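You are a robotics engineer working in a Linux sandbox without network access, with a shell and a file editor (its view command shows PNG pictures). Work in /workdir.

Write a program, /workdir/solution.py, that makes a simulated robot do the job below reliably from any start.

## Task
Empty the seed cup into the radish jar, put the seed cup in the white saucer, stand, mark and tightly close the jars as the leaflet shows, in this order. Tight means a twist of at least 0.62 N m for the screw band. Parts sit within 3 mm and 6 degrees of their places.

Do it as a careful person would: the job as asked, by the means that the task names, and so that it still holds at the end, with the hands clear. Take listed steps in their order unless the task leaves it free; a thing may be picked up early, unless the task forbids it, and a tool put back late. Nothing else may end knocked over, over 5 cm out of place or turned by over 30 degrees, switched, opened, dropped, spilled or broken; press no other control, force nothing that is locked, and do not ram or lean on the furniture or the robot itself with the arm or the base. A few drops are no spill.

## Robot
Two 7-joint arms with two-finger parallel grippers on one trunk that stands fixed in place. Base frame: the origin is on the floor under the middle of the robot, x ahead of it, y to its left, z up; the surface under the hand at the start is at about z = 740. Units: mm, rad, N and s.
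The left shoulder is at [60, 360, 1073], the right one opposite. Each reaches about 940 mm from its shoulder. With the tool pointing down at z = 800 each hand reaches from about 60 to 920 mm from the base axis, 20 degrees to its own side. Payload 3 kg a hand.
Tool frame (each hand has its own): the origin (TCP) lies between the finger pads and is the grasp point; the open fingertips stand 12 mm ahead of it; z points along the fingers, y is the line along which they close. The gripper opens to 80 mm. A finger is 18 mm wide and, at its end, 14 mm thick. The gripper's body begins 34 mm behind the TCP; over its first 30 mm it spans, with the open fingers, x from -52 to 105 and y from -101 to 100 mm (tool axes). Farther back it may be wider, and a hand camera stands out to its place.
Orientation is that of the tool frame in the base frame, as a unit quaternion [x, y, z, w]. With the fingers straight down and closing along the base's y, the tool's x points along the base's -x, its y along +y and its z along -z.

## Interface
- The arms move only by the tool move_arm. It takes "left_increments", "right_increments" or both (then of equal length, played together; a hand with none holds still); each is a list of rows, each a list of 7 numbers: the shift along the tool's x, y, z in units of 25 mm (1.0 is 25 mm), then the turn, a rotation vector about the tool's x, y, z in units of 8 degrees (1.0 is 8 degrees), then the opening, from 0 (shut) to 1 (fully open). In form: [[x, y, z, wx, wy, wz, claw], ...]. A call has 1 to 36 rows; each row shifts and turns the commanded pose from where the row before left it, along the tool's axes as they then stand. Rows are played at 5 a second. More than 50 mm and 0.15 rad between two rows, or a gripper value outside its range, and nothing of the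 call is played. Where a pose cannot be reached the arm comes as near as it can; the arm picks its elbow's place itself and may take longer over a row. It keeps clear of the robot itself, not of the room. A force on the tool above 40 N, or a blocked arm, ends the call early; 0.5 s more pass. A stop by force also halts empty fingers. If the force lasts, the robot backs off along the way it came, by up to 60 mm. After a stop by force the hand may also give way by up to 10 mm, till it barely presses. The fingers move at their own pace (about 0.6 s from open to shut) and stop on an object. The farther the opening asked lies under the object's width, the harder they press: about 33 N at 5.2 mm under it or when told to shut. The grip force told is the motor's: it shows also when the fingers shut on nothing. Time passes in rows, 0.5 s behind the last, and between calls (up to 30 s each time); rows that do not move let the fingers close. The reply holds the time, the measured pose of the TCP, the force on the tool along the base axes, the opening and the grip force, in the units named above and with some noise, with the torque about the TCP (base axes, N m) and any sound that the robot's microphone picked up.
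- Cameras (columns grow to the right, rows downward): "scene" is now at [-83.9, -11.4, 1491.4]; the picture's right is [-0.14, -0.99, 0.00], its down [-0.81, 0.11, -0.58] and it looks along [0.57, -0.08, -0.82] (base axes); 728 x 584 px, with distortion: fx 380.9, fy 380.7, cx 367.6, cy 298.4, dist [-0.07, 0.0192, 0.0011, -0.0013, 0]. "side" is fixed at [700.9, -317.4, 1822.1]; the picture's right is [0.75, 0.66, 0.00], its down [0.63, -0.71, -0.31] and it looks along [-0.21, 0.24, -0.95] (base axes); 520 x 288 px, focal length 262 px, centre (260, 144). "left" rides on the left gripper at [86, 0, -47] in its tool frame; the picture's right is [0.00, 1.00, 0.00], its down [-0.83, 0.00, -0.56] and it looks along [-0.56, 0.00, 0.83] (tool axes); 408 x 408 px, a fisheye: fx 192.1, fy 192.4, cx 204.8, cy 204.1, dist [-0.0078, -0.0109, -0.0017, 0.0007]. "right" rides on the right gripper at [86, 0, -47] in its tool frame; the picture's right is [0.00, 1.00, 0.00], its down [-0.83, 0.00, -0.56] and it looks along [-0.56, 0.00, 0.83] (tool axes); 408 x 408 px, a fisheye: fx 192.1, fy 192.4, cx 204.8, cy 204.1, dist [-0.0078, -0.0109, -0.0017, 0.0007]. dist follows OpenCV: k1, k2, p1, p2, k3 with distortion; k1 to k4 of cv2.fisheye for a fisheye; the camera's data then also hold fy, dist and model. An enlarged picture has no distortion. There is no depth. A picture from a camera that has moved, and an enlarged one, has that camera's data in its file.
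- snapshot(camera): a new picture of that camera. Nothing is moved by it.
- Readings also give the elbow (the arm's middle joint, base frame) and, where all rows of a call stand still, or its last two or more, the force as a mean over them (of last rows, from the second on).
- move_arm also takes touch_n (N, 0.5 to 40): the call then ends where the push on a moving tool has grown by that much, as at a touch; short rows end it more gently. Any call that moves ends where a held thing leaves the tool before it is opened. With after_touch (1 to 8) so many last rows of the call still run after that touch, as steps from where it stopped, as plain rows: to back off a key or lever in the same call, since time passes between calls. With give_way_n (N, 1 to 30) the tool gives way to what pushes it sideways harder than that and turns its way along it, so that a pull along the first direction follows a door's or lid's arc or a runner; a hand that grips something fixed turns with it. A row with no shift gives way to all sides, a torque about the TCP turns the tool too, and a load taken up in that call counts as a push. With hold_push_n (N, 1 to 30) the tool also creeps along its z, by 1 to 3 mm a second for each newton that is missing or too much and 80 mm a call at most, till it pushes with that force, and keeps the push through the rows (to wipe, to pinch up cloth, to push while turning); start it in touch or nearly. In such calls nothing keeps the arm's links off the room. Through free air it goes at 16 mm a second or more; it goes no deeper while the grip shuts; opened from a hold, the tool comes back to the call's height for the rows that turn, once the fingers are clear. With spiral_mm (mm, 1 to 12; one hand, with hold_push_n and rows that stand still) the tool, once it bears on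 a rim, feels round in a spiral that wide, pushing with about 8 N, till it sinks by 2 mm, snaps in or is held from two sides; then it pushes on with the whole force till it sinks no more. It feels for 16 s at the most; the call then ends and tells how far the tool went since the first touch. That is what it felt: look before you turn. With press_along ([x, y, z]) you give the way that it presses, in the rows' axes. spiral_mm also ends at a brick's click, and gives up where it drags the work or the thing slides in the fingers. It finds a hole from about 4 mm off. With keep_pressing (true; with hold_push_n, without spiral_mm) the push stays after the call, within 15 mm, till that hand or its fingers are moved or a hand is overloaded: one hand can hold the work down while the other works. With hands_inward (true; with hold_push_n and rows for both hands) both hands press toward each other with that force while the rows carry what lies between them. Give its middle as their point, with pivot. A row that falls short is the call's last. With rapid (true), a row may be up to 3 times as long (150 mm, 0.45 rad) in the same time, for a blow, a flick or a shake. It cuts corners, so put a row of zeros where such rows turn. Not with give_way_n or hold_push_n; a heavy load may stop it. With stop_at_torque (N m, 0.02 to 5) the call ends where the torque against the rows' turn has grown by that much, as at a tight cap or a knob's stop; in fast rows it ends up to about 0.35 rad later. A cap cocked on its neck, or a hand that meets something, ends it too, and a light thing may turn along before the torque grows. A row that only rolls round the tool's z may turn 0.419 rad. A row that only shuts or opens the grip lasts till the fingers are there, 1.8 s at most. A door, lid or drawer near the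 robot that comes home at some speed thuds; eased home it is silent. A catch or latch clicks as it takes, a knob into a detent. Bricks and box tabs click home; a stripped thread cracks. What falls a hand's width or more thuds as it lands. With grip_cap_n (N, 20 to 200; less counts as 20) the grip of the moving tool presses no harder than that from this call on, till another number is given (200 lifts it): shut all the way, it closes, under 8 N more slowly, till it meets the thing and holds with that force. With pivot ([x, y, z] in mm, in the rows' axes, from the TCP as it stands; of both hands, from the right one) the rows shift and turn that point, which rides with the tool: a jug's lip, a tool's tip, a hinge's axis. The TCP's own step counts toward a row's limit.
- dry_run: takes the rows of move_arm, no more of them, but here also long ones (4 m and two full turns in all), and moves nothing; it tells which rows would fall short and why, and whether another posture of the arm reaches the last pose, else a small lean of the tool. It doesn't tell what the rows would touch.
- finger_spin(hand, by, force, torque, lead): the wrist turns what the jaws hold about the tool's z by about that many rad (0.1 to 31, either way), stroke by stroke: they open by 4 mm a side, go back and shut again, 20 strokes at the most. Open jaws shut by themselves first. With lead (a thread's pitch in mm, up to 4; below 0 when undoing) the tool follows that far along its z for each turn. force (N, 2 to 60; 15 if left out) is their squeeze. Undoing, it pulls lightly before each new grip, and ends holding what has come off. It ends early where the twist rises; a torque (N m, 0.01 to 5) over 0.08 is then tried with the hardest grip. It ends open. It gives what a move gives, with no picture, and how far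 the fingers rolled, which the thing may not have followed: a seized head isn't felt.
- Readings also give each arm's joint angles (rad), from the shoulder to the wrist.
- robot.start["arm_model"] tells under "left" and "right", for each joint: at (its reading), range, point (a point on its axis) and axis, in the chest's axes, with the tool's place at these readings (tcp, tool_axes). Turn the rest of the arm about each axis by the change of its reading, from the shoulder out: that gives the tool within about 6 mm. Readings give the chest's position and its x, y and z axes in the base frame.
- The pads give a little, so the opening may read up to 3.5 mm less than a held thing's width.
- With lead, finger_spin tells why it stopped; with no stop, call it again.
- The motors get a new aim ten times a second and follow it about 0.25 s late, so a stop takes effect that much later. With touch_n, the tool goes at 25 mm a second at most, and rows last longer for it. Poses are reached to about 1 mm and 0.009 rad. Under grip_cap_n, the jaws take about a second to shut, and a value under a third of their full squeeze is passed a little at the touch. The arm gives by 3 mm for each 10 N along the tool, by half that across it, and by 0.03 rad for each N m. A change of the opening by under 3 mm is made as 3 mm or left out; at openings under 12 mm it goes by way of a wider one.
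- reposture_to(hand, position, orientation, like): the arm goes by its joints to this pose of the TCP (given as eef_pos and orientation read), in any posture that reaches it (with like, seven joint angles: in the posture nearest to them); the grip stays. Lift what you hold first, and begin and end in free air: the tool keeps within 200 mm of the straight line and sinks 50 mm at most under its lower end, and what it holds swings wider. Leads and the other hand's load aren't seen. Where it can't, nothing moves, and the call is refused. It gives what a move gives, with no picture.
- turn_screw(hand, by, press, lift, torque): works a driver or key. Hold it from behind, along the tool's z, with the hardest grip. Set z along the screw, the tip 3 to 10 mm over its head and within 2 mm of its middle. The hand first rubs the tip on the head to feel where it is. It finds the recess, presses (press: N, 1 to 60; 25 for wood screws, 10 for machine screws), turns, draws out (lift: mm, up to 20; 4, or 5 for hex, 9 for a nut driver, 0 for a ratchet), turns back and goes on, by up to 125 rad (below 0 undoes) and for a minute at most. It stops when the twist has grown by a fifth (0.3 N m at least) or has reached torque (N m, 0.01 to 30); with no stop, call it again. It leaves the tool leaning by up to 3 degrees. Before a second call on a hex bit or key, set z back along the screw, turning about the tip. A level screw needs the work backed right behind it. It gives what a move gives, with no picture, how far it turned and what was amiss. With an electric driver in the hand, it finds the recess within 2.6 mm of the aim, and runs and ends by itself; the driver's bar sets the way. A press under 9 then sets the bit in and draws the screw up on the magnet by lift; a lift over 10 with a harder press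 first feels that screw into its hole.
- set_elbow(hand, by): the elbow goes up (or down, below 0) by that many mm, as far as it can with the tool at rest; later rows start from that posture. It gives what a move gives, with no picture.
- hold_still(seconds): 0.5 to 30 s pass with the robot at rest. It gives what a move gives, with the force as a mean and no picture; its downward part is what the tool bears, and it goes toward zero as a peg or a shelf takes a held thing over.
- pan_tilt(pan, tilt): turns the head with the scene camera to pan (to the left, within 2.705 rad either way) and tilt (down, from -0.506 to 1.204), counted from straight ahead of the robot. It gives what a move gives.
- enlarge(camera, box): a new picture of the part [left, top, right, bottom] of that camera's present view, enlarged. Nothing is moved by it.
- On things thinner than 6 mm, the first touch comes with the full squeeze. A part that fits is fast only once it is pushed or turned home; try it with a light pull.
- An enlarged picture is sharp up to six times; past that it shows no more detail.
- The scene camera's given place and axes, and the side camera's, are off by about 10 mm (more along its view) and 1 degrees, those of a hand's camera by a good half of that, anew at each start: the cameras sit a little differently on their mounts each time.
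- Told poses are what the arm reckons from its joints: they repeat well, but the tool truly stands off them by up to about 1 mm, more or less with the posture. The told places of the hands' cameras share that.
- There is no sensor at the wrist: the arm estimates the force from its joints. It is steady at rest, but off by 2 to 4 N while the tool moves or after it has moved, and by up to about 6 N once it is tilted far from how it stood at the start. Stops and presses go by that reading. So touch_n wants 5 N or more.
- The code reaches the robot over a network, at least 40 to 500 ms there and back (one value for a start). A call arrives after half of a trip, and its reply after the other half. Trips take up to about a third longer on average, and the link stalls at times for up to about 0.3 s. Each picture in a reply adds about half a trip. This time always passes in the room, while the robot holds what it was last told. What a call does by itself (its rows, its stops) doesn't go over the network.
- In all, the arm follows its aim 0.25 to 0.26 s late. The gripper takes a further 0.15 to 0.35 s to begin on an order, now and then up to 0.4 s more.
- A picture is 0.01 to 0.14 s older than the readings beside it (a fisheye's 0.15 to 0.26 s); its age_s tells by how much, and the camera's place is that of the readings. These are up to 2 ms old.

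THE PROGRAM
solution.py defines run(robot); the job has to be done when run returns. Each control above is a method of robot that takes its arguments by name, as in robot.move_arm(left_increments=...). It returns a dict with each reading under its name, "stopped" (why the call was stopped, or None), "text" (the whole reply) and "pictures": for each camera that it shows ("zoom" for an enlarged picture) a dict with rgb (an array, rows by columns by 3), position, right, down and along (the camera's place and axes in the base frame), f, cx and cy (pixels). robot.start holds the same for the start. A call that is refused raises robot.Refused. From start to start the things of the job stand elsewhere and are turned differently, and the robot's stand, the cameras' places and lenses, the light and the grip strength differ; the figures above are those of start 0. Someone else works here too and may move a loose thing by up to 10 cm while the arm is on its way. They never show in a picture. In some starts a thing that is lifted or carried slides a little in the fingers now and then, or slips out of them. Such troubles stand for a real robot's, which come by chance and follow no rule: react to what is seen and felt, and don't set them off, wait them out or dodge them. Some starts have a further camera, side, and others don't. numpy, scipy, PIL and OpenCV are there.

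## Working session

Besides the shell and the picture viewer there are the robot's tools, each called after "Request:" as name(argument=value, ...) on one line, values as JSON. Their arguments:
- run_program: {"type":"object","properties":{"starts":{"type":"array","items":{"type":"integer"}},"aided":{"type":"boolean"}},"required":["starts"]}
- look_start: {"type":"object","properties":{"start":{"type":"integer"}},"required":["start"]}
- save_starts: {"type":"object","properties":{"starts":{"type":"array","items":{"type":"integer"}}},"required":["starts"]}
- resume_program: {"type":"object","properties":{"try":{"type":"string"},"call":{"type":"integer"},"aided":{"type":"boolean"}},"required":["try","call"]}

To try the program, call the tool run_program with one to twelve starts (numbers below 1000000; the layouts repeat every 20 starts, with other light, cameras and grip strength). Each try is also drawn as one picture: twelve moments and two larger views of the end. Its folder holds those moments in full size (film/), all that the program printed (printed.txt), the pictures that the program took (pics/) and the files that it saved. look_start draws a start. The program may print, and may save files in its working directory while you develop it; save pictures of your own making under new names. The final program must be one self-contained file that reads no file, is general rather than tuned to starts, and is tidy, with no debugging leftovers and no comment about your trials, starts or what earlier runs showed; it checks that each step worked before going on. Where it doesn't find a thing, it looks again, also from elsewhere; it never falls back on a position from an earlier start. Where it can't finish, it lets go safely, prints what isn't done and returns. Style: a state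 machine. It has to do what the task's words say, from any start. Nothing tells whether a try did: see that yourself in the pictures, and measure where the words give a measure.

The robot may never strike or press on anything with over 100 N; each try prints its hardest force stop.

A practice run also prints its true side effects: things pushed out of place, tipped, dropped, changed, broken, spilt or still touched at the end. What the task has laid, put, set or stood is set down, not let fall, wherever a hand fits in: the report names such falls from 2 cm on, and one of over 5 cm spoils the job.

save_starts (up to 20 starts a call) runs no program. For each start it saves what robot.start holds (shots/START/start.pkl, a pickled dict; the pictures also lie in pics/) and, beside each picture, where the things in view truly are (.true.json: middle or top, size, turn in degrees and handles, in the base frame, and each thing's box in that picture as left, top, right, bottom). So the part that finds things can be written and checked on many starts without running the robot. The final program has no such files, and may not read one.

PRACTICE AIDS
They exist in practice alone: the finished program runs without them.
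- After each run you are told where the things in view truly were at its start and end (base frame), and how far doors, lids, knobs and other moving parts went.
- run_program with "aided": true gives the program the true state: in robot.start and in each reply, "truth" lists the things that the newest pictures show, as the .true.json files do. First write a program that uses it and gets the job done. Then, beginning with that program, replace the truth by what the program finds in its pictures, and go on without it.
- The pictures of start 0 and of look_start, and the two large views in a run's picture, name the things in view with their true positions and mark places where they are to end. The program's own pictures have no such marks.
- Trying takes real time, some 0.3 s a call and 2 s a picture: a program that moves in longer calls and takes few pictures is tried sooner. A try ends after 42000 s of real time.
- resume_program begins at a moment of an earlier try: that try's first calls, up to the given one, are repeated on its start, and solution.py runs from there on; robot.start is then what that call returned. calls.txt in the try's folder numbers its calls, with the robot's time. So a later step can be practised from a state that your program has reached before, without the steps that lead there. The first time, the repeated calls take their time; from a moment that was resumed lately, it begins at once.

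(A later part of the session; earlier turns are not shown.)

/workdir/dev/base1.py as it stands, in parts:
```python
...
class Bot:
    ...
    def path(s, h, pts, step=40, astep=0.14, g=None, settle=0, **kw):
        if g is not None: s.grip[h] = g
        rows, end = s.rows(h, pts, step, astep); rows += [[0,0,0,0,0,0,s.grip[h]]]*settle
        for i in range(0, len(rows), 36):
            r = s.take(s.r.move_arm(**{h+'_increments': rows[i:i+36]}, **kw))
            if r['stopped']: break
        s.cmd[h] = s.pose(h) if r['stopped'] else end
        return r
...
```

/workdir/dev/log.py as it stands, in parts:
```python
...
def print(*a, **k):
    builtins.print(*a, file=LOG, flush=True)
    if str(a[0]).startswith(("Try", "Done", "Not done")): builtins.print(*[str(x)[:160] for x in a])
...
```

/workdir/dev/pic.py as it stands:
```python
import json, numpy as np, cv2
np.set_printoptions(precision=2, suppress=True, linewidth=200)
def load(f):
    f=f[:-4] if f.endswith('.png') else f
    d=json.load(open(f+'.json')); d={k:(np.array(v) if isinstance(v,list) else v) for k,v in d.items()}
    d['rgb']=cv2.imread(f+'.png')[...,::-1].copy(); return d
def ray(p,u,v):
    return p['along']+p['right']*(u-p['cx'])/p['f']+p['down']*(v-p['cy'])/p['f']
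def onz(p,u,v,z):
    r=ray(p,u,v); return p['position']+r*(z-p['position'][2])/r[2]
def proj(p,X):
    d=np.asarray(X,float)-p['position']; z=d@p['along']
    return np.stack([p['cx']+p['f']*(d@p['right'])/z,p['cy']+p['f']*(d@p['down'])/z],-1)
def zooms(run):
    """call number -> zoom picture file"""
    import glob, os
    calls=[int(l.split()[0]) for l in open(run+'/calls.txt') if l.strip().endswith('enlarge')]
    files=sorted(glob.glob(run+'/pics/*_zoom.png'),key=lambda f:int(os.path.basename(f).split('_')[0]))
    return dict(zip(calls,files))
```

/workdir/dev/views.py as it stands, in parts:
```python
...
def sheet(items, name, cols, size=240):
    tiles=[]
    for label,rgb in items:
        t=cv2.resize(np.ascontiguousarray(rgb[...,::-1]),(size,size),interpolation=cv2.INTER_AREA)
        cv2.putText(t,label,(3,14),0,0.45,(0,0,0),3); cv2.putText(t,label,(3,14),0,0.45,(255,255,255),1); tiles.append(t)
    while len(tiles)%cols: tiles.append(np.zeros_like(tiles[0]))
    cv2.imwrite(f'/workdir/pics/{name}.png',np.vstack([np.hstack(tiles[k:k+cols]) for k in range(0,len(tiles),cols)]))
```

Request:
run_program(starts=[116,117,118,119,120,121,122,123,128,148])

```text
start 116: the program ran to its end; ended at 1323 s after 730 calls; force stops 0; side effects: none; picture: runs/052_start116/film.png
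truly, at the start (base frame, mm): seed cup middle [533.0, 291.0, 763.0], turned -22.0 degrees; radish jar middle [717.0, 346.0, 798.0], turned -89.0 degrees; cup saucer top [617.0, 424.0, 750.0], turned 8.0 degrees; wooden jar stand middle [705.0, 46.0, 757.0], turned 86.0 degrees; radish marker middle [739.0, -358.0, 770.0], turned -92.0 degrees; sprouting screen middle [544.0, -184.0, 752.0], turned -92.0 degrees; mung jar middle [744.0, 448.0, 799.0], turned 161.0 degrees; mung marker middle [744.0, -198.0, 770.0], turned -92.0 degrees; sprouting screen middle [539.0, -249.0, 752.0], turned 96.0 degrees; lentil jar middle [756.0, 261.0, 798.0], turned 74.0 degrees; lentil marker middle [741.0, -278.0, 770.0], turned -92.0 degrees; sprouting screen middle [547.0, -369.0, 752.0], turned -74.0 degrees; screw band middle [639.0, -187.0, 756.0], turned 88.0 degrees; screw band middle [636.0, -275.0, 756.0], turned 88.0 degrees; screw band middle [659.0, -367.0, 756.0], turned 155.0 degrees; band board middle [641.0, -275.0, 754.0], turned -92.0 degrees
truly, at the end (base frame, mm): seed cup middle [616.0, 424.0, 767.0], turned -157.0 degrees; radish jar middle [619.0, 116.0, 804.0], turned -119.0 degrees; cup saucer top [617.0, 424.0, 750.0], turned 8.0 degrees; wooden jar stand middle [669.0, 45.0, 757.0], turned -45.0 degrees; radish marker middle [579.0, 77.0, 776.0], turned -45.0 degrees; sprouting screen middle [680.0, 54.0, 857.0], turned 157.0 degrees; mung jar middle [681.0, 55.0, 804.0], turned 35.0 degrees; mung marker middle [639.0, 16.0, 776.0], turned -45.0 degrees; sprouting screen middle [741.0, -7.0, 857.0], turned -130.0 degrees; lentil jar middle [741.0, -6.0, 804.0], turned 120.0 degrees; lentil marker middle [700.0, -45.0, 776.0], turned -45.0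 degrees; sprouting screen middle [619.0, 116.0, 857.0], turned -60.0 degrees; screw band middle [681.0, 55.0, 856.0], turned -55.0 degrees; screw band middle [619.0, 116.0, 856.0], turned 48.0 degrees; screw band middle [741.0, -6.0, 856.0], turned -62.0 degrees; white saucer middle [617.0, 424.0, 753.0], turned 8.0 degrees
Done.

start 117: the program ran to its end; ended at 1191 s after 786 calls; force stops 0; side effects: none; picture: runs/052_start117/film.png
truly, at the start (base frame, mm): seed cup middle [505.0, 43.0, 757.0], turned -5.0 degrees; radish jar middle [558.0, 152.0, 792.0], turned 162.0 degrees; cup saucer top [621.0, 414.0, 750.0], turned -177.0 degrees; wooden jar stand middle [712.0, 35.0, 757.0], turned -94.0 degrees; radish marker middle [760.0, -377.0, 770.0], turned -85.0 degrees; sprouting screen middle [537.0, -216.0, 752.0], turned 35.0 degrees; mung jar middle [715.0, 433.0, 798.0], turned -90.0 degrees; mung marker middle [745.0, -217.0, 770.0], turned -85.0 degrees; sprouting screen middle [526.0, -311.0, 752.0], turned 50.0 degrees; lentil jar middle [732.0, 296.0, 798.0], turned 128.0 degrees; lentil marker middle [752.0, -297.0, 770.0], turned -85.0 degrees; sprouting screen middle [562.0, -404.0, 752.0], turned -85.0 degrees; screw band middle [639.0, -219.0, 756.0], turned 95.0 degrees; screw band middle [648.0, -307.0, 756.0], turned 95.0 degrees; screw band middle [656.0, -395.0, 756.0], turned 95.0 degrees
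truly, at the end (base frame, mm): seed cup middle [622.0, 413.0, 767.0], turned -66.0 degrees; radish jar middle [685.0, 102.0, 804.0], turned -3.0 degrees; cup saucer top [621.0, 414.0, 750.0], turned -177.0 degrees; wooden jar stand middle [670.0, 15.0, 757.0], turned -90.0 degrees; radish marker middle [628.0, 101.0, 776.0], turned -90.0 degrees; sprouting screen middle [685.0, 14.0, 857.0], turned 177.0 degrees; mung jar middle [684.0, 15.0, 804.0], turned 68.0 degrees; mung marker middle [628.0, 16.0, 776.0], turned -90.0 degrees; sprouting screen middle [684.0, -71.0, 857.0], turned 135.0 degrees; lentil jar middle [684.0, -71.0, 804.0], turned -85.0 degrees; lentil marker middle [627.0, -71.0, 776.0], turned -90.0 degrees; sprouting screen middle [685.0, 103.0, 857.0], turned -175.0 degrees; screw band middle [684.0, 15.0, 856.0], turned -114.0 degrees; screw band middle [685.0, 102.0, 856.0], turned 8.0 degrees; screw band middle [684.0, -71.0, 856.0], turned -145.0 degrees; white saucer middle [621.0, 414.0, 753.0], turned -177.0 degrees
Done.

start 118: the program ran to its end; ended at 1606 s after 813 calls; force stops 0; side effects: none; picture: runs/052_start118/film.png
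truly, at the start (base frame, mm): seed cup middle [621.0, 259.0, 763.0], turned -12.0 degrees; radish jar middle [603.0, 129.0, 792.0], turned 96.0 degrees; cup saucer top [687.0, 367.0, 750.0], turned 48.0 degrees; wooden jar stand middle [728.0, 39.0, 757.0], turned -91.0 degrees; radish marker middle [845.0, -345.0, 770.0], turned -90.0 degrees; sprouting screen middle [645.0, -177.0, 752.0], turned -90.0 degrees; mung jar middle [834.0, 378.0, 798.0], turned -55.0 degrees; mung marker middle [845.0, -185.0, 770.0], turned -90.0 degrees; sprouting screen middle [645.0, -265.0, 752.0], turned -90.0 degrees; lentil jar middle [815.0, 257.0, 798.0], turned -90.0 degrees; lentil marker middle [845.0, -265.0, 770.0], turned -90.0 degrees; sprouting screen middle [634.0, -349.0, 752.0], turned -180.0 degrees; screw band middle [764.0, -168.0, 756.0], turned 21.0 degrees; screw band middle [736.0, -246.0, 756.0], turned 89.0 degrees; screw band middle [766.0, -347.0, 756.0], turned -71.0 degrees
truly, at the end (base frame, mm): seed cup middle [687.0, 367.0, 767.0], turned 124.0 degrees; radish jar middle [676.0, 118.0, 804.0], turned 23.0 degrees; cup saucer top [687.0, 367.0, 750.0], turned 49.0 degrees; wooden jar stand middle [686.0, 31.0, 757.0], turned -75.0 degrees; radish marker middle [623.0, 103.0, 776.0], turned -74.0 degrees; sprouting screen middle [677.0, 118.0, 857.0], turned -75.0 degrees; mung jar middle [698.0, 35.0, 804.0], turned 75.0 degrees; mung marker middle [645.0, 20.0, 776.0], turned -74.0 degrees; sprouting screen middle [698.0, 36.0, 857.0], turned 69.0 degrees; lentil jar middle [721.0, -49.0, 804.0], turned 56.0 degrees; lentil marker middle [668.0, -62.0, 776.0], turned -74.0 degrees; sprouting screen middle [721.0, -49.0, 857.0], turned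 -21.0 degrees; screw band middle [698.0, 35.0, 856.0], turned -169.0 degrees; screw band middle [676.0, 118.0, 856.0], turned 93.0 degrees; screw band middle [721.0, -49.0, 856.0], turned 79.0 degrees; white saucer middle [687.0, 367.0, 753.0], turned 49.0 degrees
Done.

start 119: the program ran to its end; ended at 1539 s after 1048 calls; force stops 0; side effects: none; picture: runs/052_start119/film.png
truly, at the start (base frame, mm): seed cup middle [531.0, 210.0, 763.0], turned -120.0 degrees; radish jar middle [639.0, 234.0, 798.0], turned 3.0 degrees; cup saucer top [525.0, 300.0, 750.0], turned -90.0 degrees; wooden jar stand middle [598.0, -81.0, 757.0], turned 157.0 degrees; radish marker middle [682.0, -446.0, 770.0], turned -92.0 degrees; sprouting screen middle [482.0, -254.0, 752.0], turned -159.0 degrees; mung jar middle [694.0, 326.0, 798.0], turned -86.0 degrees; mung marker middle [689.0, -286.0, 770.0], turned -92.0 degrees; sprouting screen middle [485.0, -358.0, 752.0], turned -92.0 degrees; lentil jar middle [506.0, 76.0, 792.0], turned 75.0 degrees; lentil marker middle [685.0, -366.0, 770.0], turned -92.0 degrees; sprouting screen middle [482.0, -446.0, 752.0], turned -92.0 degrees; screw band middle [615.0, -299.0, 756.0], turned 60.0 degrees; screw band middle [570.0, -379.0, 756.0], turned -93.0 degrees; screw band middle [577.0, -450.0, 756.0], turned 88.0 degrees; jar board middle [595.0, 245.0, 745.0], turned -90.0 degrees
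truly, at the end (base frame, mm): seed cup middle [524.0, 301.0, 767.0], turned -30.0 degrees; radish jar middle [641.0, 42.0, 804.0], turned 123.0 degrees; cup saucer top [525.0, 300.0, 750.0], turned -90.0 degrees; wooden jar stand middle [627.0, -44.0, 757.0], turned -90.0 degrees; radish marker middle [584.0, 41.0, 776.0], turned 90.0 degrees; sprouting screen middle [641.0, 42.0, 857.0], turned 5.0 degrees; mung jar middle [640.0, -44.0, 804.0], turned 30.0 degrees; mung marker middle [584.0, -43.0, 776.0], turned -91.0 degrees; sprouting screen middle [640.0, -44.0, 857.0], turned -7.0 degrees; lentil jar middle [639.0, -130.0, 804.0], turned 161.0 degrees; lentil marker middle [584.0, -129.0, 776.0], turned -91.0 degrees; sprouting screen middle [639.0, -129.0, 857.0], turned -7.0 degrees; screw band middle [639.0, -130.0, 856.0], turned -125.0 degrees; screw band middle [641.0, 42.0, 856.0], turned 12.0 degrees; screw band middle [640.0, -44.0, 856.0], turned -167.0 degrees; white saucer middle [525.0, 300.0, 753.0], turned -90.0 degrees
Trying to stand the radish jar: the radish closed jar stops 22 mm over its seat
Trying to recover: the radish closed jar stops 22 mm over its seat
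Done.

start 120: the program ran to its end; ended at 1379 s after 828 calls; force stops 0; side effects: none; picture: runs/052_start120/film.png
truly, at the start (base frame, mm): seed cup middle [577.0, 204.0, 763.0], turned -165.0 degrees; radish jar middle [665.0, 206.0, 798.0], turned -93.0 degrees; cup saucer top [623.0, 370.0, 750.0], turned 101.0 degrees; wooden jar stand middle [697.0, -4.0, 757.0], turned -82.0 degrees; radish marker middle [745.0, -395.0, 770.0], turned -90.0 degrees; sprouting screen middle [545.0, -227.0, 752.0], turned -90.0 degrees; mung jar middle [775.0, 305.0, 798.0], turned -93.0 degrees; mung marker middle [745.0, -235.0, 770.0], turned -90.0 degrees; sprouting screen middle [532.0, -308.0, 752.0], turned -18.0 degrees; lentil jar middle [560.0, 80.0, 792.0], turned 84.0 degrees; lentil marker middle [745.0, -315.0, 770.0], turned -90.0 degrees; sprouting screen middle [514.0, -426.0, 752.0], turned -171.0 degrees; screw band middle [640.0, -227.0, 756.0], turned 90.0 degrees; screw band middle [694.0, -339.0, 756.0], turned 178.0 degrees; screw band middle [617.0, -395.0, 756.0], turned 173.0 degrees; jar board middle [661.0, 295.0, 745.0], turned -88.0 degrees
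truly, at the end (base frame, mm): seed cup middle [622.0, 370.0, 767.0], turned -90.0 degrees; radish jar middle [701.0, 86.0, 804.0], turned 82.0 degrees; cup saucer top [623.0, 370.0, 750.0], turned 101.0 degrees; wooden jar stand middle [686.0, 0.0, 757.0], turned -90.0 degrees; radish marker middle [644.0, 87.0, 776.0], turned -90.0 degrees; sprouting screen middle [701.0, 0.0, 857.0], turned 129.0 degrees; mung jar middle [701.0, 0.0, 804.0], turned 82.0 degrees; mung marker middle [644.0, 1.0, 776.0], turned -90.0 degrees; sprouting screen middle [701.0, 86.0, 857.0], turned -99.0 degrees; lentil jar middle [700.0, -85.0, 804.0], turned 26.0 degrees; lentil marker middle [644.0, -85.0, 776.0], turned -90.0 degrees; sprouting screen middle [700.0, -85.0, 857.0], turned -35.0 degrees; screw band middle [701.0, 86.0, 856.0], turned -79.0 degrees; screw band middle [700.0, -85.0, 856.0], turned -120.0 degrees; screw band middle [701.0, 0.0, 856.0], turned -4.0 degrees; white saucer middle [623.0, 370.0, 753.0], turned 101.0 degrees
Done.

start 121: the program ran to its end; ended at 1037 s after 595 calls; force stops 0; side effects: none; picture: runs/052_start121/film.png
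truly, at the start (base frame, mm): seed cup middle [541.0, 193.0, 763.0], turned 171.0 degrees; radish jar middle [675.0, 238.0, 798.0], turned 23.0 degrees; cup saucer top [559.0, 321.0, 750.0], turned 70.0 degrees; wooden jar stand middle [615.0, -37.0, 757.0], turned 14.0 degrees; radish marker middle [695.0, -395.0, 770.0], turned -90.0 degrees; sprouting screen middle [492.0, -208.0, 752.0], turned -81.0 degrees; mung jar middle [709.0, 391.0, 798.0], turned -18.0 degrees; mung marker middle [695.0, -235.0, 770.0], turned -90.0 degrees; sprouting screen middle [495.0, -315.0, 752.0], turned -90.0 degrees; lentil jar middle [516.0, 104.0, 792.0], turned 84.0 degrees; lentil marker middle [695.0, -315.0, 770.0], turned -90.0 degrees; sprouting screen middle [518.0, -404.0, 752.0], turned -19.0 degrees; screw band middle [590.0, -227.0, 756.0], turned 90.0 degrees; screw band middle [606.0, -315.0, 756.0], turned -50.0 degrees; screw band middle [607.0, -405.0, 756.0], turned 90.0 degrees; band board middle [595.0, -315.0, 754.0], turned -90.0 degrees
truly, at the end (base frame, mm): seed cup middle [559.0, 320.0, 767.0], turned -84.0 degrees; radish jar middle [524.0, -16.0, 804.0], turned 85.0 degrees; cup saucer top [559.0, 321.0, 750.0], turned 70.0 degrees; wooden jar stand middle [610.0, -30.0, 757.0], turned 0.0 degrees; radish marker middle [695.0, -395.0, 770.0], turned -90.0 degrees; sprouting screen middle [525.0, -16.0, 857.0], turned -30.0 degrees; mung jar middle [611.0, -16.0, 804.0], turned 92.0 degrees; mung marker middle [695.0, -235.0, 770.0], turned -90.0 degrees; sprouting screen middle [611.0, -15.0, 857.0], turned -24.0 degrees; lentil jar middle [696.0, -15.0, 804.0], turned 24.0 degrees; lentil marker middle [695.0, -315.0, 770.0], turned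 -90.0 degrees; sprouting screen middle [698.0, -15.0, 857.0], turned 17.0 degrees; screw band middle [524.0, -16.0, 856.0], turned 173.0 degrees; screw band middle [611.0, -16.0, 856.0], turned 59.0 degrees; screw band middle [616.0, -110.0, 766.0], turned -164.0 degrees; white saucer middle [559.0, 321.0, 753.0], turned 70.0 degrees
Trying to put a band on the mung jar: no band is seen where it was
Trying to put a band on the lentil jar: the right hand was stopped in row 19 (right hand): the held thing left the tool; the commanded pose is now the measured 
Trying to put a band on the lentil jar: no band is seen where it was
Trying to put a band on the lentil jar: no band is seen where it was
Trying to put a band on the lentil jar: no band is seen where it was
Trying to put a band on the lentil jar: no band is seen where it was
Trying to put a band on the lentil jar: no band is seen where it was
Trying to put a band on the lentil jar: no band is seen where it was
Trying to put a band on the lentil jar: no band is seen where it was
Not done: put a band on the lentil jar; mark the radish jar; mark the mung jar; mark the lentil jar; tighten the radish jar; tighten the mung jar; tighten the l

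start 122: the program ran to its end; ended at 704 s after 461 calls; force stops 0; side effects: none; picture: runs/052_start122/film.png
truly, at the start (base frame, mm): seed cup middle [563.0, 225.0, 763.0], turned 104.0 degrees; radish jar middle [730.0, 297.0, 798.0], turned 36.0 degrees; cup saucer top [602.0, 336.0, 750.0], turned -88.0 degrees; wooden jar stand middle [617.0, 8.0, 757.0], turned -89.0 degrees; radish marker middle [791.0, -426.0, 770.0], turned -91.0 degrees; sprouting screen middle [573.0, -245.0, 752.0], turned 70.0 degrees; mung jar middle [765.0, 383.0, 798.0], turned -90.0 degrees; mung marker middle [794.0, -266.0, 770.0], turned -91.0 degrees; sprouting screen middle [593.0, -342.0, 752.0], turned -91.0 degrees; lentil jar middle [765.0, 207.0, 798.0], turned -90.0 degrees; lentil marker middle [793.0, -346.0, 770.0], turned -91.0 degrees; sprouting screen middle [610.0, -422.0, 752.0], turned -161.0 degrees; screw band middle [656.0, -255.0, 756.0], turned 65.0 degrees; screw band middle [688.0, -344.0, 756.0], turned 89.0 degrees; screw band middle [686.0, -432.0, 756.0], turned 89.0 degrees
truly, at the end (base frame, mm): seed cup middle [601.0, 336.0, 767.0], turned 149.0 degrees; radish jar middle [630.0, 94.0, 804.0], turned 39.0 degrees; cup saucer top [602.0, 336.0, 750.0], turned -88.0 degrees; wooden jar stand middle [617.0, 8.0, 757.0], turned -89.0 degrees; radish marker middle [791.0, -426.0, 770.0], turned -91.0 degrees; sprouting screen middle [573.0, -245.0, 752.0], turned 70.0 degrees; mung jar middle [632.0, 8.0, 804.0], turned -94.0 degrees; mung marker middle [794.0, -266.0, 770.0], turned -91.0 degrees; sprouting screen middle [593.0, -342.0, 752.0], turned -91.0 degrees; lentil jar middle [657.0, 204.0, 775.0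], turned -88.0 degrees; lentil marker middle [793.0, -346.0, 770.0], turned -91.0 degrees; sprouting screen middle [610.0, -422.0, 752.0], turned -161.0 degrees; screw band middle [656.0, -255.0, 756.0], turned 65.0 degrees; screw band middle [688.0, -344.0, 756.0], turned 89.0 degrees; screw band middle [686.0, -432.0, 756.0], turned 89.0 degrees; white saucer middle [602.0, 336.0, 753.0], turned -88.0 degrees
Trying to stand the radish jar: the left hand was stopped in row 3 (left hand): the held thing left the tool; the commanded pose is now the measured one
Trying to stand the lentil jar: the left hand was stopped in row 6 (left hand): the held thing left the tool; the commanded pose is now the measured one
Trying to stand the lentil jar: no jar is seen where it was
Trying to recover: there is no way to stand the lentil jar up
Trying to recover: there is no way to stand the lentil jar up
Trying to recover: there is no way to stand the lentil jar up
Trying to recover: there is no way to stand the lentil jar up
Trying to recover: there is no way to stand the lentil jar up
Trying to recover: there is no way to stand the lentil jar up
Trying to recover: there is no way to stand the lentil jar up
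Trying to recover: there is no way to stand the lentil jar up
Not done: stand the lentil jar; put a screen on the radish jar; put a screen on the mung jar; put a screen on the lentil jar; put a band on the radish jar; put

start 123: the program ran to its end; ended at 443 s after 206 calls; force stops 0; side effects: none; picture: runs/052_start123/film.png
truly, at the start (base frame, mm): seed cup middle [545.0, 193.0, 763.0], turned -65.0 degrees; radish jar middle [686.0, 295.0, 798.0], turned -87.0 degrees; cup saucer top [543.0, 341.0, 750.0], turned -87.0 degrees; wooden jar stand middle [572.0, 3.0, 757.0], turned -180.0 degrees; radish marker middle [695.0, -371.0, 770.0], turned -87.0 degrees; sprouting screen middle [486.0, -214.0, 752.0], turned -87.0 degrees; mung jar middle [649.0, 390.0, 798.0], turned 158.0 degrees; mung marker middle [686.0, -211.0, 770.0], turned -87.0 degrees; sprouting screen middle [491.0, -302.0, 752.0], turned -87.0 degrees; lentil jar middle [638.0, 204.0, 798.0], turned 21.0 degrees; lentil marker middle [691.0, -291.0, 770.0], turned -87.0 degrees; sprouting screen middle [496.0, -390.0, 752.0], turned -87.0 degrees; screw band middle [626.0, -218.0, 756.0], turned -165.0 degrees; screw band middle [586.0, -297.0, 756.0], turned 93.0 degrees; screw band middle [650.0, -382.0, 756.0], turned 10.0 degrees; band board middle [591.0, -296.0, 754.0], turned -87.0 degrees
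truly, at the end (base frame, mm): seed cup middle [542.0, 342.0, 767.0], turned -95.0 degrees; radish jar middle [686.0, 295.0, 798.0], turned -87.0 degrees; cup saucer top [543.0, 341.0, 750.0], turned -87.0 degrees; wooden jar stand middle [572.0, 3.0, 757.0], turned -180.0 degrees; radish marker middle [695.0, -371.0, 770.0], turned -87.0 degrees; sprouting screen middle [486.0, -214.0, 752.0], turned -87.0 degrees; mung jar middle [649.0, 390.0, 798.0], turned 158.0 degrees; mung marker middle [686.0, -211.0, 770.0], turned -87.0 degrees; sprouting screen middle [491.0, -302.0, 752.0], turned -87.0 degrees; lentil jar middle [638.0, 204.0, 798.0], turned 21.0 degrees; lentil marker middle [691.0, -291.0, 770.0], turned -87.0 degrees; sprouting screen middle [496.0, -390.0, 752.0], turned -87.0 degrees; screw band middle [626.0, -218.0, 756.0], turned -165.0 degrees; screw band middle [586.0, -297.0, 756.0], turned 93.0 degrees; screw band middle [650.0, -382.0, 756.0], turned 10.0 degrees; white saucer middle [543.0, 341.0, 753.0], turned -87.0 degrees
Trying to empty the seed cup into the radish jar: no cup is seen where it was
Trying to set up the right camera: the band is not seen where it was
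Trying to set up the right camera: the band is not seen where it was
Trying to set up the right camera: the band is not seen where it was
Trying to set up the right camera: the band is not seen where it was
Trying to set up the right camera: the band is not seen where it was
Trying to set up the right camera: the band is not seen where it was
Trying to set up the right camera: the band is not seen where it was
Trying to set up the right camera: the band is not seen where it was
Not done: set up the right camera; bring the stand within reach; stand the radish jar; stand the mung jar; stand the lentil jar; put a screen on the radish jar;

start 128: the program ran to its end; ended at 1822 s after 1226 calls; force stops 0; side effects: none; picture: runs/052_start128/film.png
truly, at the start (base frame, mm): seed cup middle [590.0, 159.0, 757.0], turned -172.0 degrees; radish jar middle [820.0, 350.0, 798.0], turned -89.0 degrees; cup saucer top [665.0, 380.0, 750.0], turned -179.0 degrees; wooden jar stand middle [794.0, 59.0, 757.0], turned 6.0 degrees; radish marker middle [834.0, -377.0, 770.0], turned -96.0 degrees; sprouting screen middle [631.0, -204.0, 752.0], turned -129.0 degrees; mung jar middle [775.0, 451.0, 798.0], turned 56.0 degrees; mung marker middle [849.0, -218.0, 770.0], turned -96.0 degrees; sprouting screen middle [642.0, -278.0, 752.0], turned -96.0 degrees; lentil jar middle [600.0, 65.0, 792.0], turned 80.0 degrees; lentil marker middle [841.0, -298.0, 770.0], turned -96.0 degrees; sprouting screen middle [634.0, -366.0, 752.0], turned -96.0 degrees; screw band middle [767.0, -199.0, 756.0], turned 156.0 degrees; screw band middle [737.0, -287.0, 756.0], turned 84.0 degrees; screw band middle [728.0, -375.0, 756.0], turned 84.0 degrees
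truly, at the end (base frame, mm): seed cup middle [664.0, 381.0, 767.0], turned -156.0 degrees; radish jar middle [679.0, 117.0, 804.0], turned -172.0 degrees; cup saucer top [665.0, 380.0, 750.0], turned -179.0 degrees; wooden jar stand middle [686.0, 31.0, 757.0], turned -75.0 degrees; radish marker middle [623.0, 104.0, 776.0], turned -75.0 degrees; sprouting screen middle [701.0, 34.0, 857.0], turned 35.0 degrees; mung jar middle [700.0, 34.0, 804.0], turned 178.0 degrees; mung marker middle [645.0, 19.0, 776.0], turned -75.0 degrees; sprouting screen middle [721.0, -49.0, 857.0], turned 31.0 degrees; lentil jar middle [721.0, -49.0, 804.0], turned 144.0 degrees; lentil marker middle [667.0, -64.0, 776.0], turned -74.0 degrees; sprouting screen middle [679.0, 117.0, 857.0], turned -87.0 degrees; screw band middle [721.0, -49.0, 856.0], turned -68.0 degrees; screw band middle [679.0, 117.0, 856.0], turned 94.0 degrees; screw band middle [700.0, 34.0, 856.0], turned -100.0 degrees; white saucer middle [665.0, 380.0, 753.0], turned -179.0 degrees
Trying to put a screen on the radish jar: the screen stops 5 mm over its seat
Trying to put a screen on the radish jar: the screen stops 5 mm over its seat
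Trying to put a band on the lentil jar: the right hand was stopped in row 7 (right hand): the held thing left the tool; the commanded pose is now the measured o
Trying to tighten the mung jar: the right hand was stopped in row 4 (right hand): the held thing left the tool; the commanded pose is now the measured one
Done.

start 148: the program ran to its end; ended at 1338 s after 788 calls; force stops 0; side effects: none; picture: runs/052_start148/film.png
truly, at the start (base frame, mm): seed cup middle [590.0, 159.0, 757.0], turned -172.0 degrees; radish jar middle [820.0, 350.0, 798.0], turned -89.0 degrees; cup saucer top [665.0, 380.0, 750.0], turned -179.0 degrees; wooden jar stand middle [794.0, 59.0, 757.0], turned 6.0 degrees; radish marker middle [833.0, -378.0, 770.0], turned -96.0 degrees; sprouting screen middle [631.0, -204.0, 752.0], turned -129.0 degrees; mung jar middle [775.0, 450.0, 798.0], turned 56.0 degrees; mung marker middle [849.0, -218.0, 770.0], turned -96.0 degrees; sprouting screen middle [642.0, -279.0, 752.0], turned -96.0 degrees; lentil jar middle [600.0, 65.0, 792.0], turned 80.0 degrees; lentil marker middle [841.0, -298.0, 770.0], turned -96.0 degrees; sprouting screen middle [634.0, -366.0, 752.0], turned -96.0 degrees; screw band middle [767.0, -199.0, 756.0], turned 156.0 degrees; screw band middle [737.0, -288.0, 756.0], turned 84.0 degrees; screw band middle [728.0, -375.0, 756.0], turned 84.0 degrees
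truly, at the end (base frame, mm): seed cup middle [663.0, 380.0, 767.0], turned -157.0 degrees; radish jar middle [678.0, 116.0, 804.0], turned 77.0 degrees; cup saucer top [665.0, 380.0, 750.0], turned -179.0 degrees; wooden jar stand middle [685.0, 29.0, 757.0], turned -75.0 degrees; radish marker middle [622.0, 102.0, 776.0], turned -75.0 degrees; sprouting screen middle [719.0, -50.0, 857.0], turned -32.0 degrees; mung jar middle [697.0, 33.0, 804.0], turned -140.0 degrees; mung marker middle [644.0, 19.0, 776.0], turned -75.0 degrees; sprouting screen middle [697.0, 33.0, 857.0], turned 38.0 degrees; lentil jar middle [718.0, -51.0, 804.0], turned 179.0 degrees; lentil marker middle [665.0, -65.0, 776.0], turned -75.0 degrees; sprouting screen middle [678.0, 116.0, 857.0], turned 106.0 degrees; screw band middle [718.0, -51.0, 856.0], turned -88.0 degrees; screw band middle [697.0, 33.0, 856.0], turned -55.0 degrees; screw band middle [678.0, 116.0, 856.0], turned -86.0 degrees; white saucer middle [665.0, 380.0, 753.0], turned -179.0 degrees
Done.
```

```bash
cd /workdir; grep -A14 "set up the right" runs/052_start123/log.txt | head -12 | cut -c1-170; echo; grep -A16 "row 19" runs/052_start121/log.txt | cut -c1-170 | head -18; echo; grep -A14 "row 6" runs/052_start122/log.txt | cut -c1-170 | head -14
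python3 - <<'E'
import sys; sys.path.insert(0,'/workdir/dev')
from pic import *; from views import *
z=zooms('/workdir/runs/052_start123'); ks=sorted(z); print(ks[-24:])
items=[(f'123 {k}',load(z[k])['rgb']) for k in ks[-6:-2]]
import glob
for s in (121,122):
    f=sorted(glob.glob(f'/workdir/runs/052_start{s}/film/*')); print(f[-3:])
z=zooms('/workdir/runs/052_start121'); ks=sorted(z); items+=[(f'121 {k}',load(z[k])['rgb']) for k in ks[-12:-8]]
sheet(items,'a',4,360)
E
```

```text
[139 245s] set up the right camera
Trying to set up the right camera: the band is not seen where it was
[148 261s] set up the right camera
Trying to set up the right camera: the band is not seen where it was
[156 284s] set up the right camera
Trying to set up the right camera: the band is not seen where it was
[164 308s] set up the right camera
Trying to set up the right camera: the band is not seen where it was
[172 332s] set up the right camera
Trying to set up the right camera: the band is not seen where it was
[180 356s] set up the right camera
Trying to set up the right camera: the band is not seen where it was

   [418] stopped: stopped in row 19 (right hand): the held thing left the tool; the commanded pose is now the measured one
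Trying to put a band on the lentil jar: the right hand was stopped in row 19 (right hand): the held thing left the tool; the commanded pose is now the measured one
[425 806s]   overlook left
[432 819s]   overlook right
[439 827s] put a band on the lentil jar
[442 831s]   sight band h 194 aside 1 score 0.07 [ 597.6 -418.1] moved [ -9.9 -12.8] dz 5.5 err None tilt None
Trying to put a band on the lentil jar: no band is seen where it was
[447 837s]   overlook left
[454 848s]   overlook right
[461 856s] put a band on the lentil jar
[464 860s]   sight band h 194 aside 0 score 0.08 [ 624.1 -417. ] moved [ 16.6 -11.7] dz 11.4 err None tilt None
Trying to put a band on the lentil jar: no band is seen where it was
[469 866s]   overlook left
[476 877s]   overlook right
[483 885s] put a band on the lentil jar
[486 890s]   sight band h 193 aside 0 score 0.07 [ 582.9 -420.2] moved [-24.6 -14.9] dz -2.3 err None tilt None
Trying to put a band on the lentil jar: no band is seen where it was
[491 895s]   overlook left

   [186] stopped: stopped in row 6 (left hand): the held thing left the tool; the commanded pose is now the measured one
Trying to stand the lentil jar: the left hand was stopped in row 6 (left hand): the held thing left the tool; the commanded pose is now the measured one
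[193 324s]   overlook left
[200 336s]   overlook right
[207 342s] stand the lentil jar
[210 350s]   sight jar h 194 aside 0 score 0.24 [795.9 201.9] moved [30.1 -6.4] dz 3.0 err None tilt None
Trying to stand the lentil jar: no jar is seen where it was
[215 356s]   overlook left
[222 368s]   overlook right
[232 384s]   sight jar h 195 aside 0 score 0.22 [793.  204.4] moved [27.2 -4. ] dz 13.2 err None tilt None
[241 394s]   sight lying jar h 194 aside 1 score 0.43 [642.9 204.3] moved [-0.1  0.4] dz 0.7 err None tilt None
Trying to recover: there is no way to stand the lentil jar up
[246 400s]   overlook left
[253 412s]   overlook right
[143, 147, 148, 151, 155, 156, 159, 163, 164, 167, 171, 172, 175, 179, 180, 183, 187, 188, 191, 195, 196, 199, 203, 204]
['/workdir/runs/052_start121/film/09_823s.png', '/workdir/runs/052_start121/film/10_915s.png', '/workdir/runs/052_start121/film/11_1037s.png']
['/workdir/runs/052_start122/film/09_439s.png', '/workdir/runs/052_start122/film/10_584s.png', '/workdir/runs/052_start122/film/11_704s.png']
```

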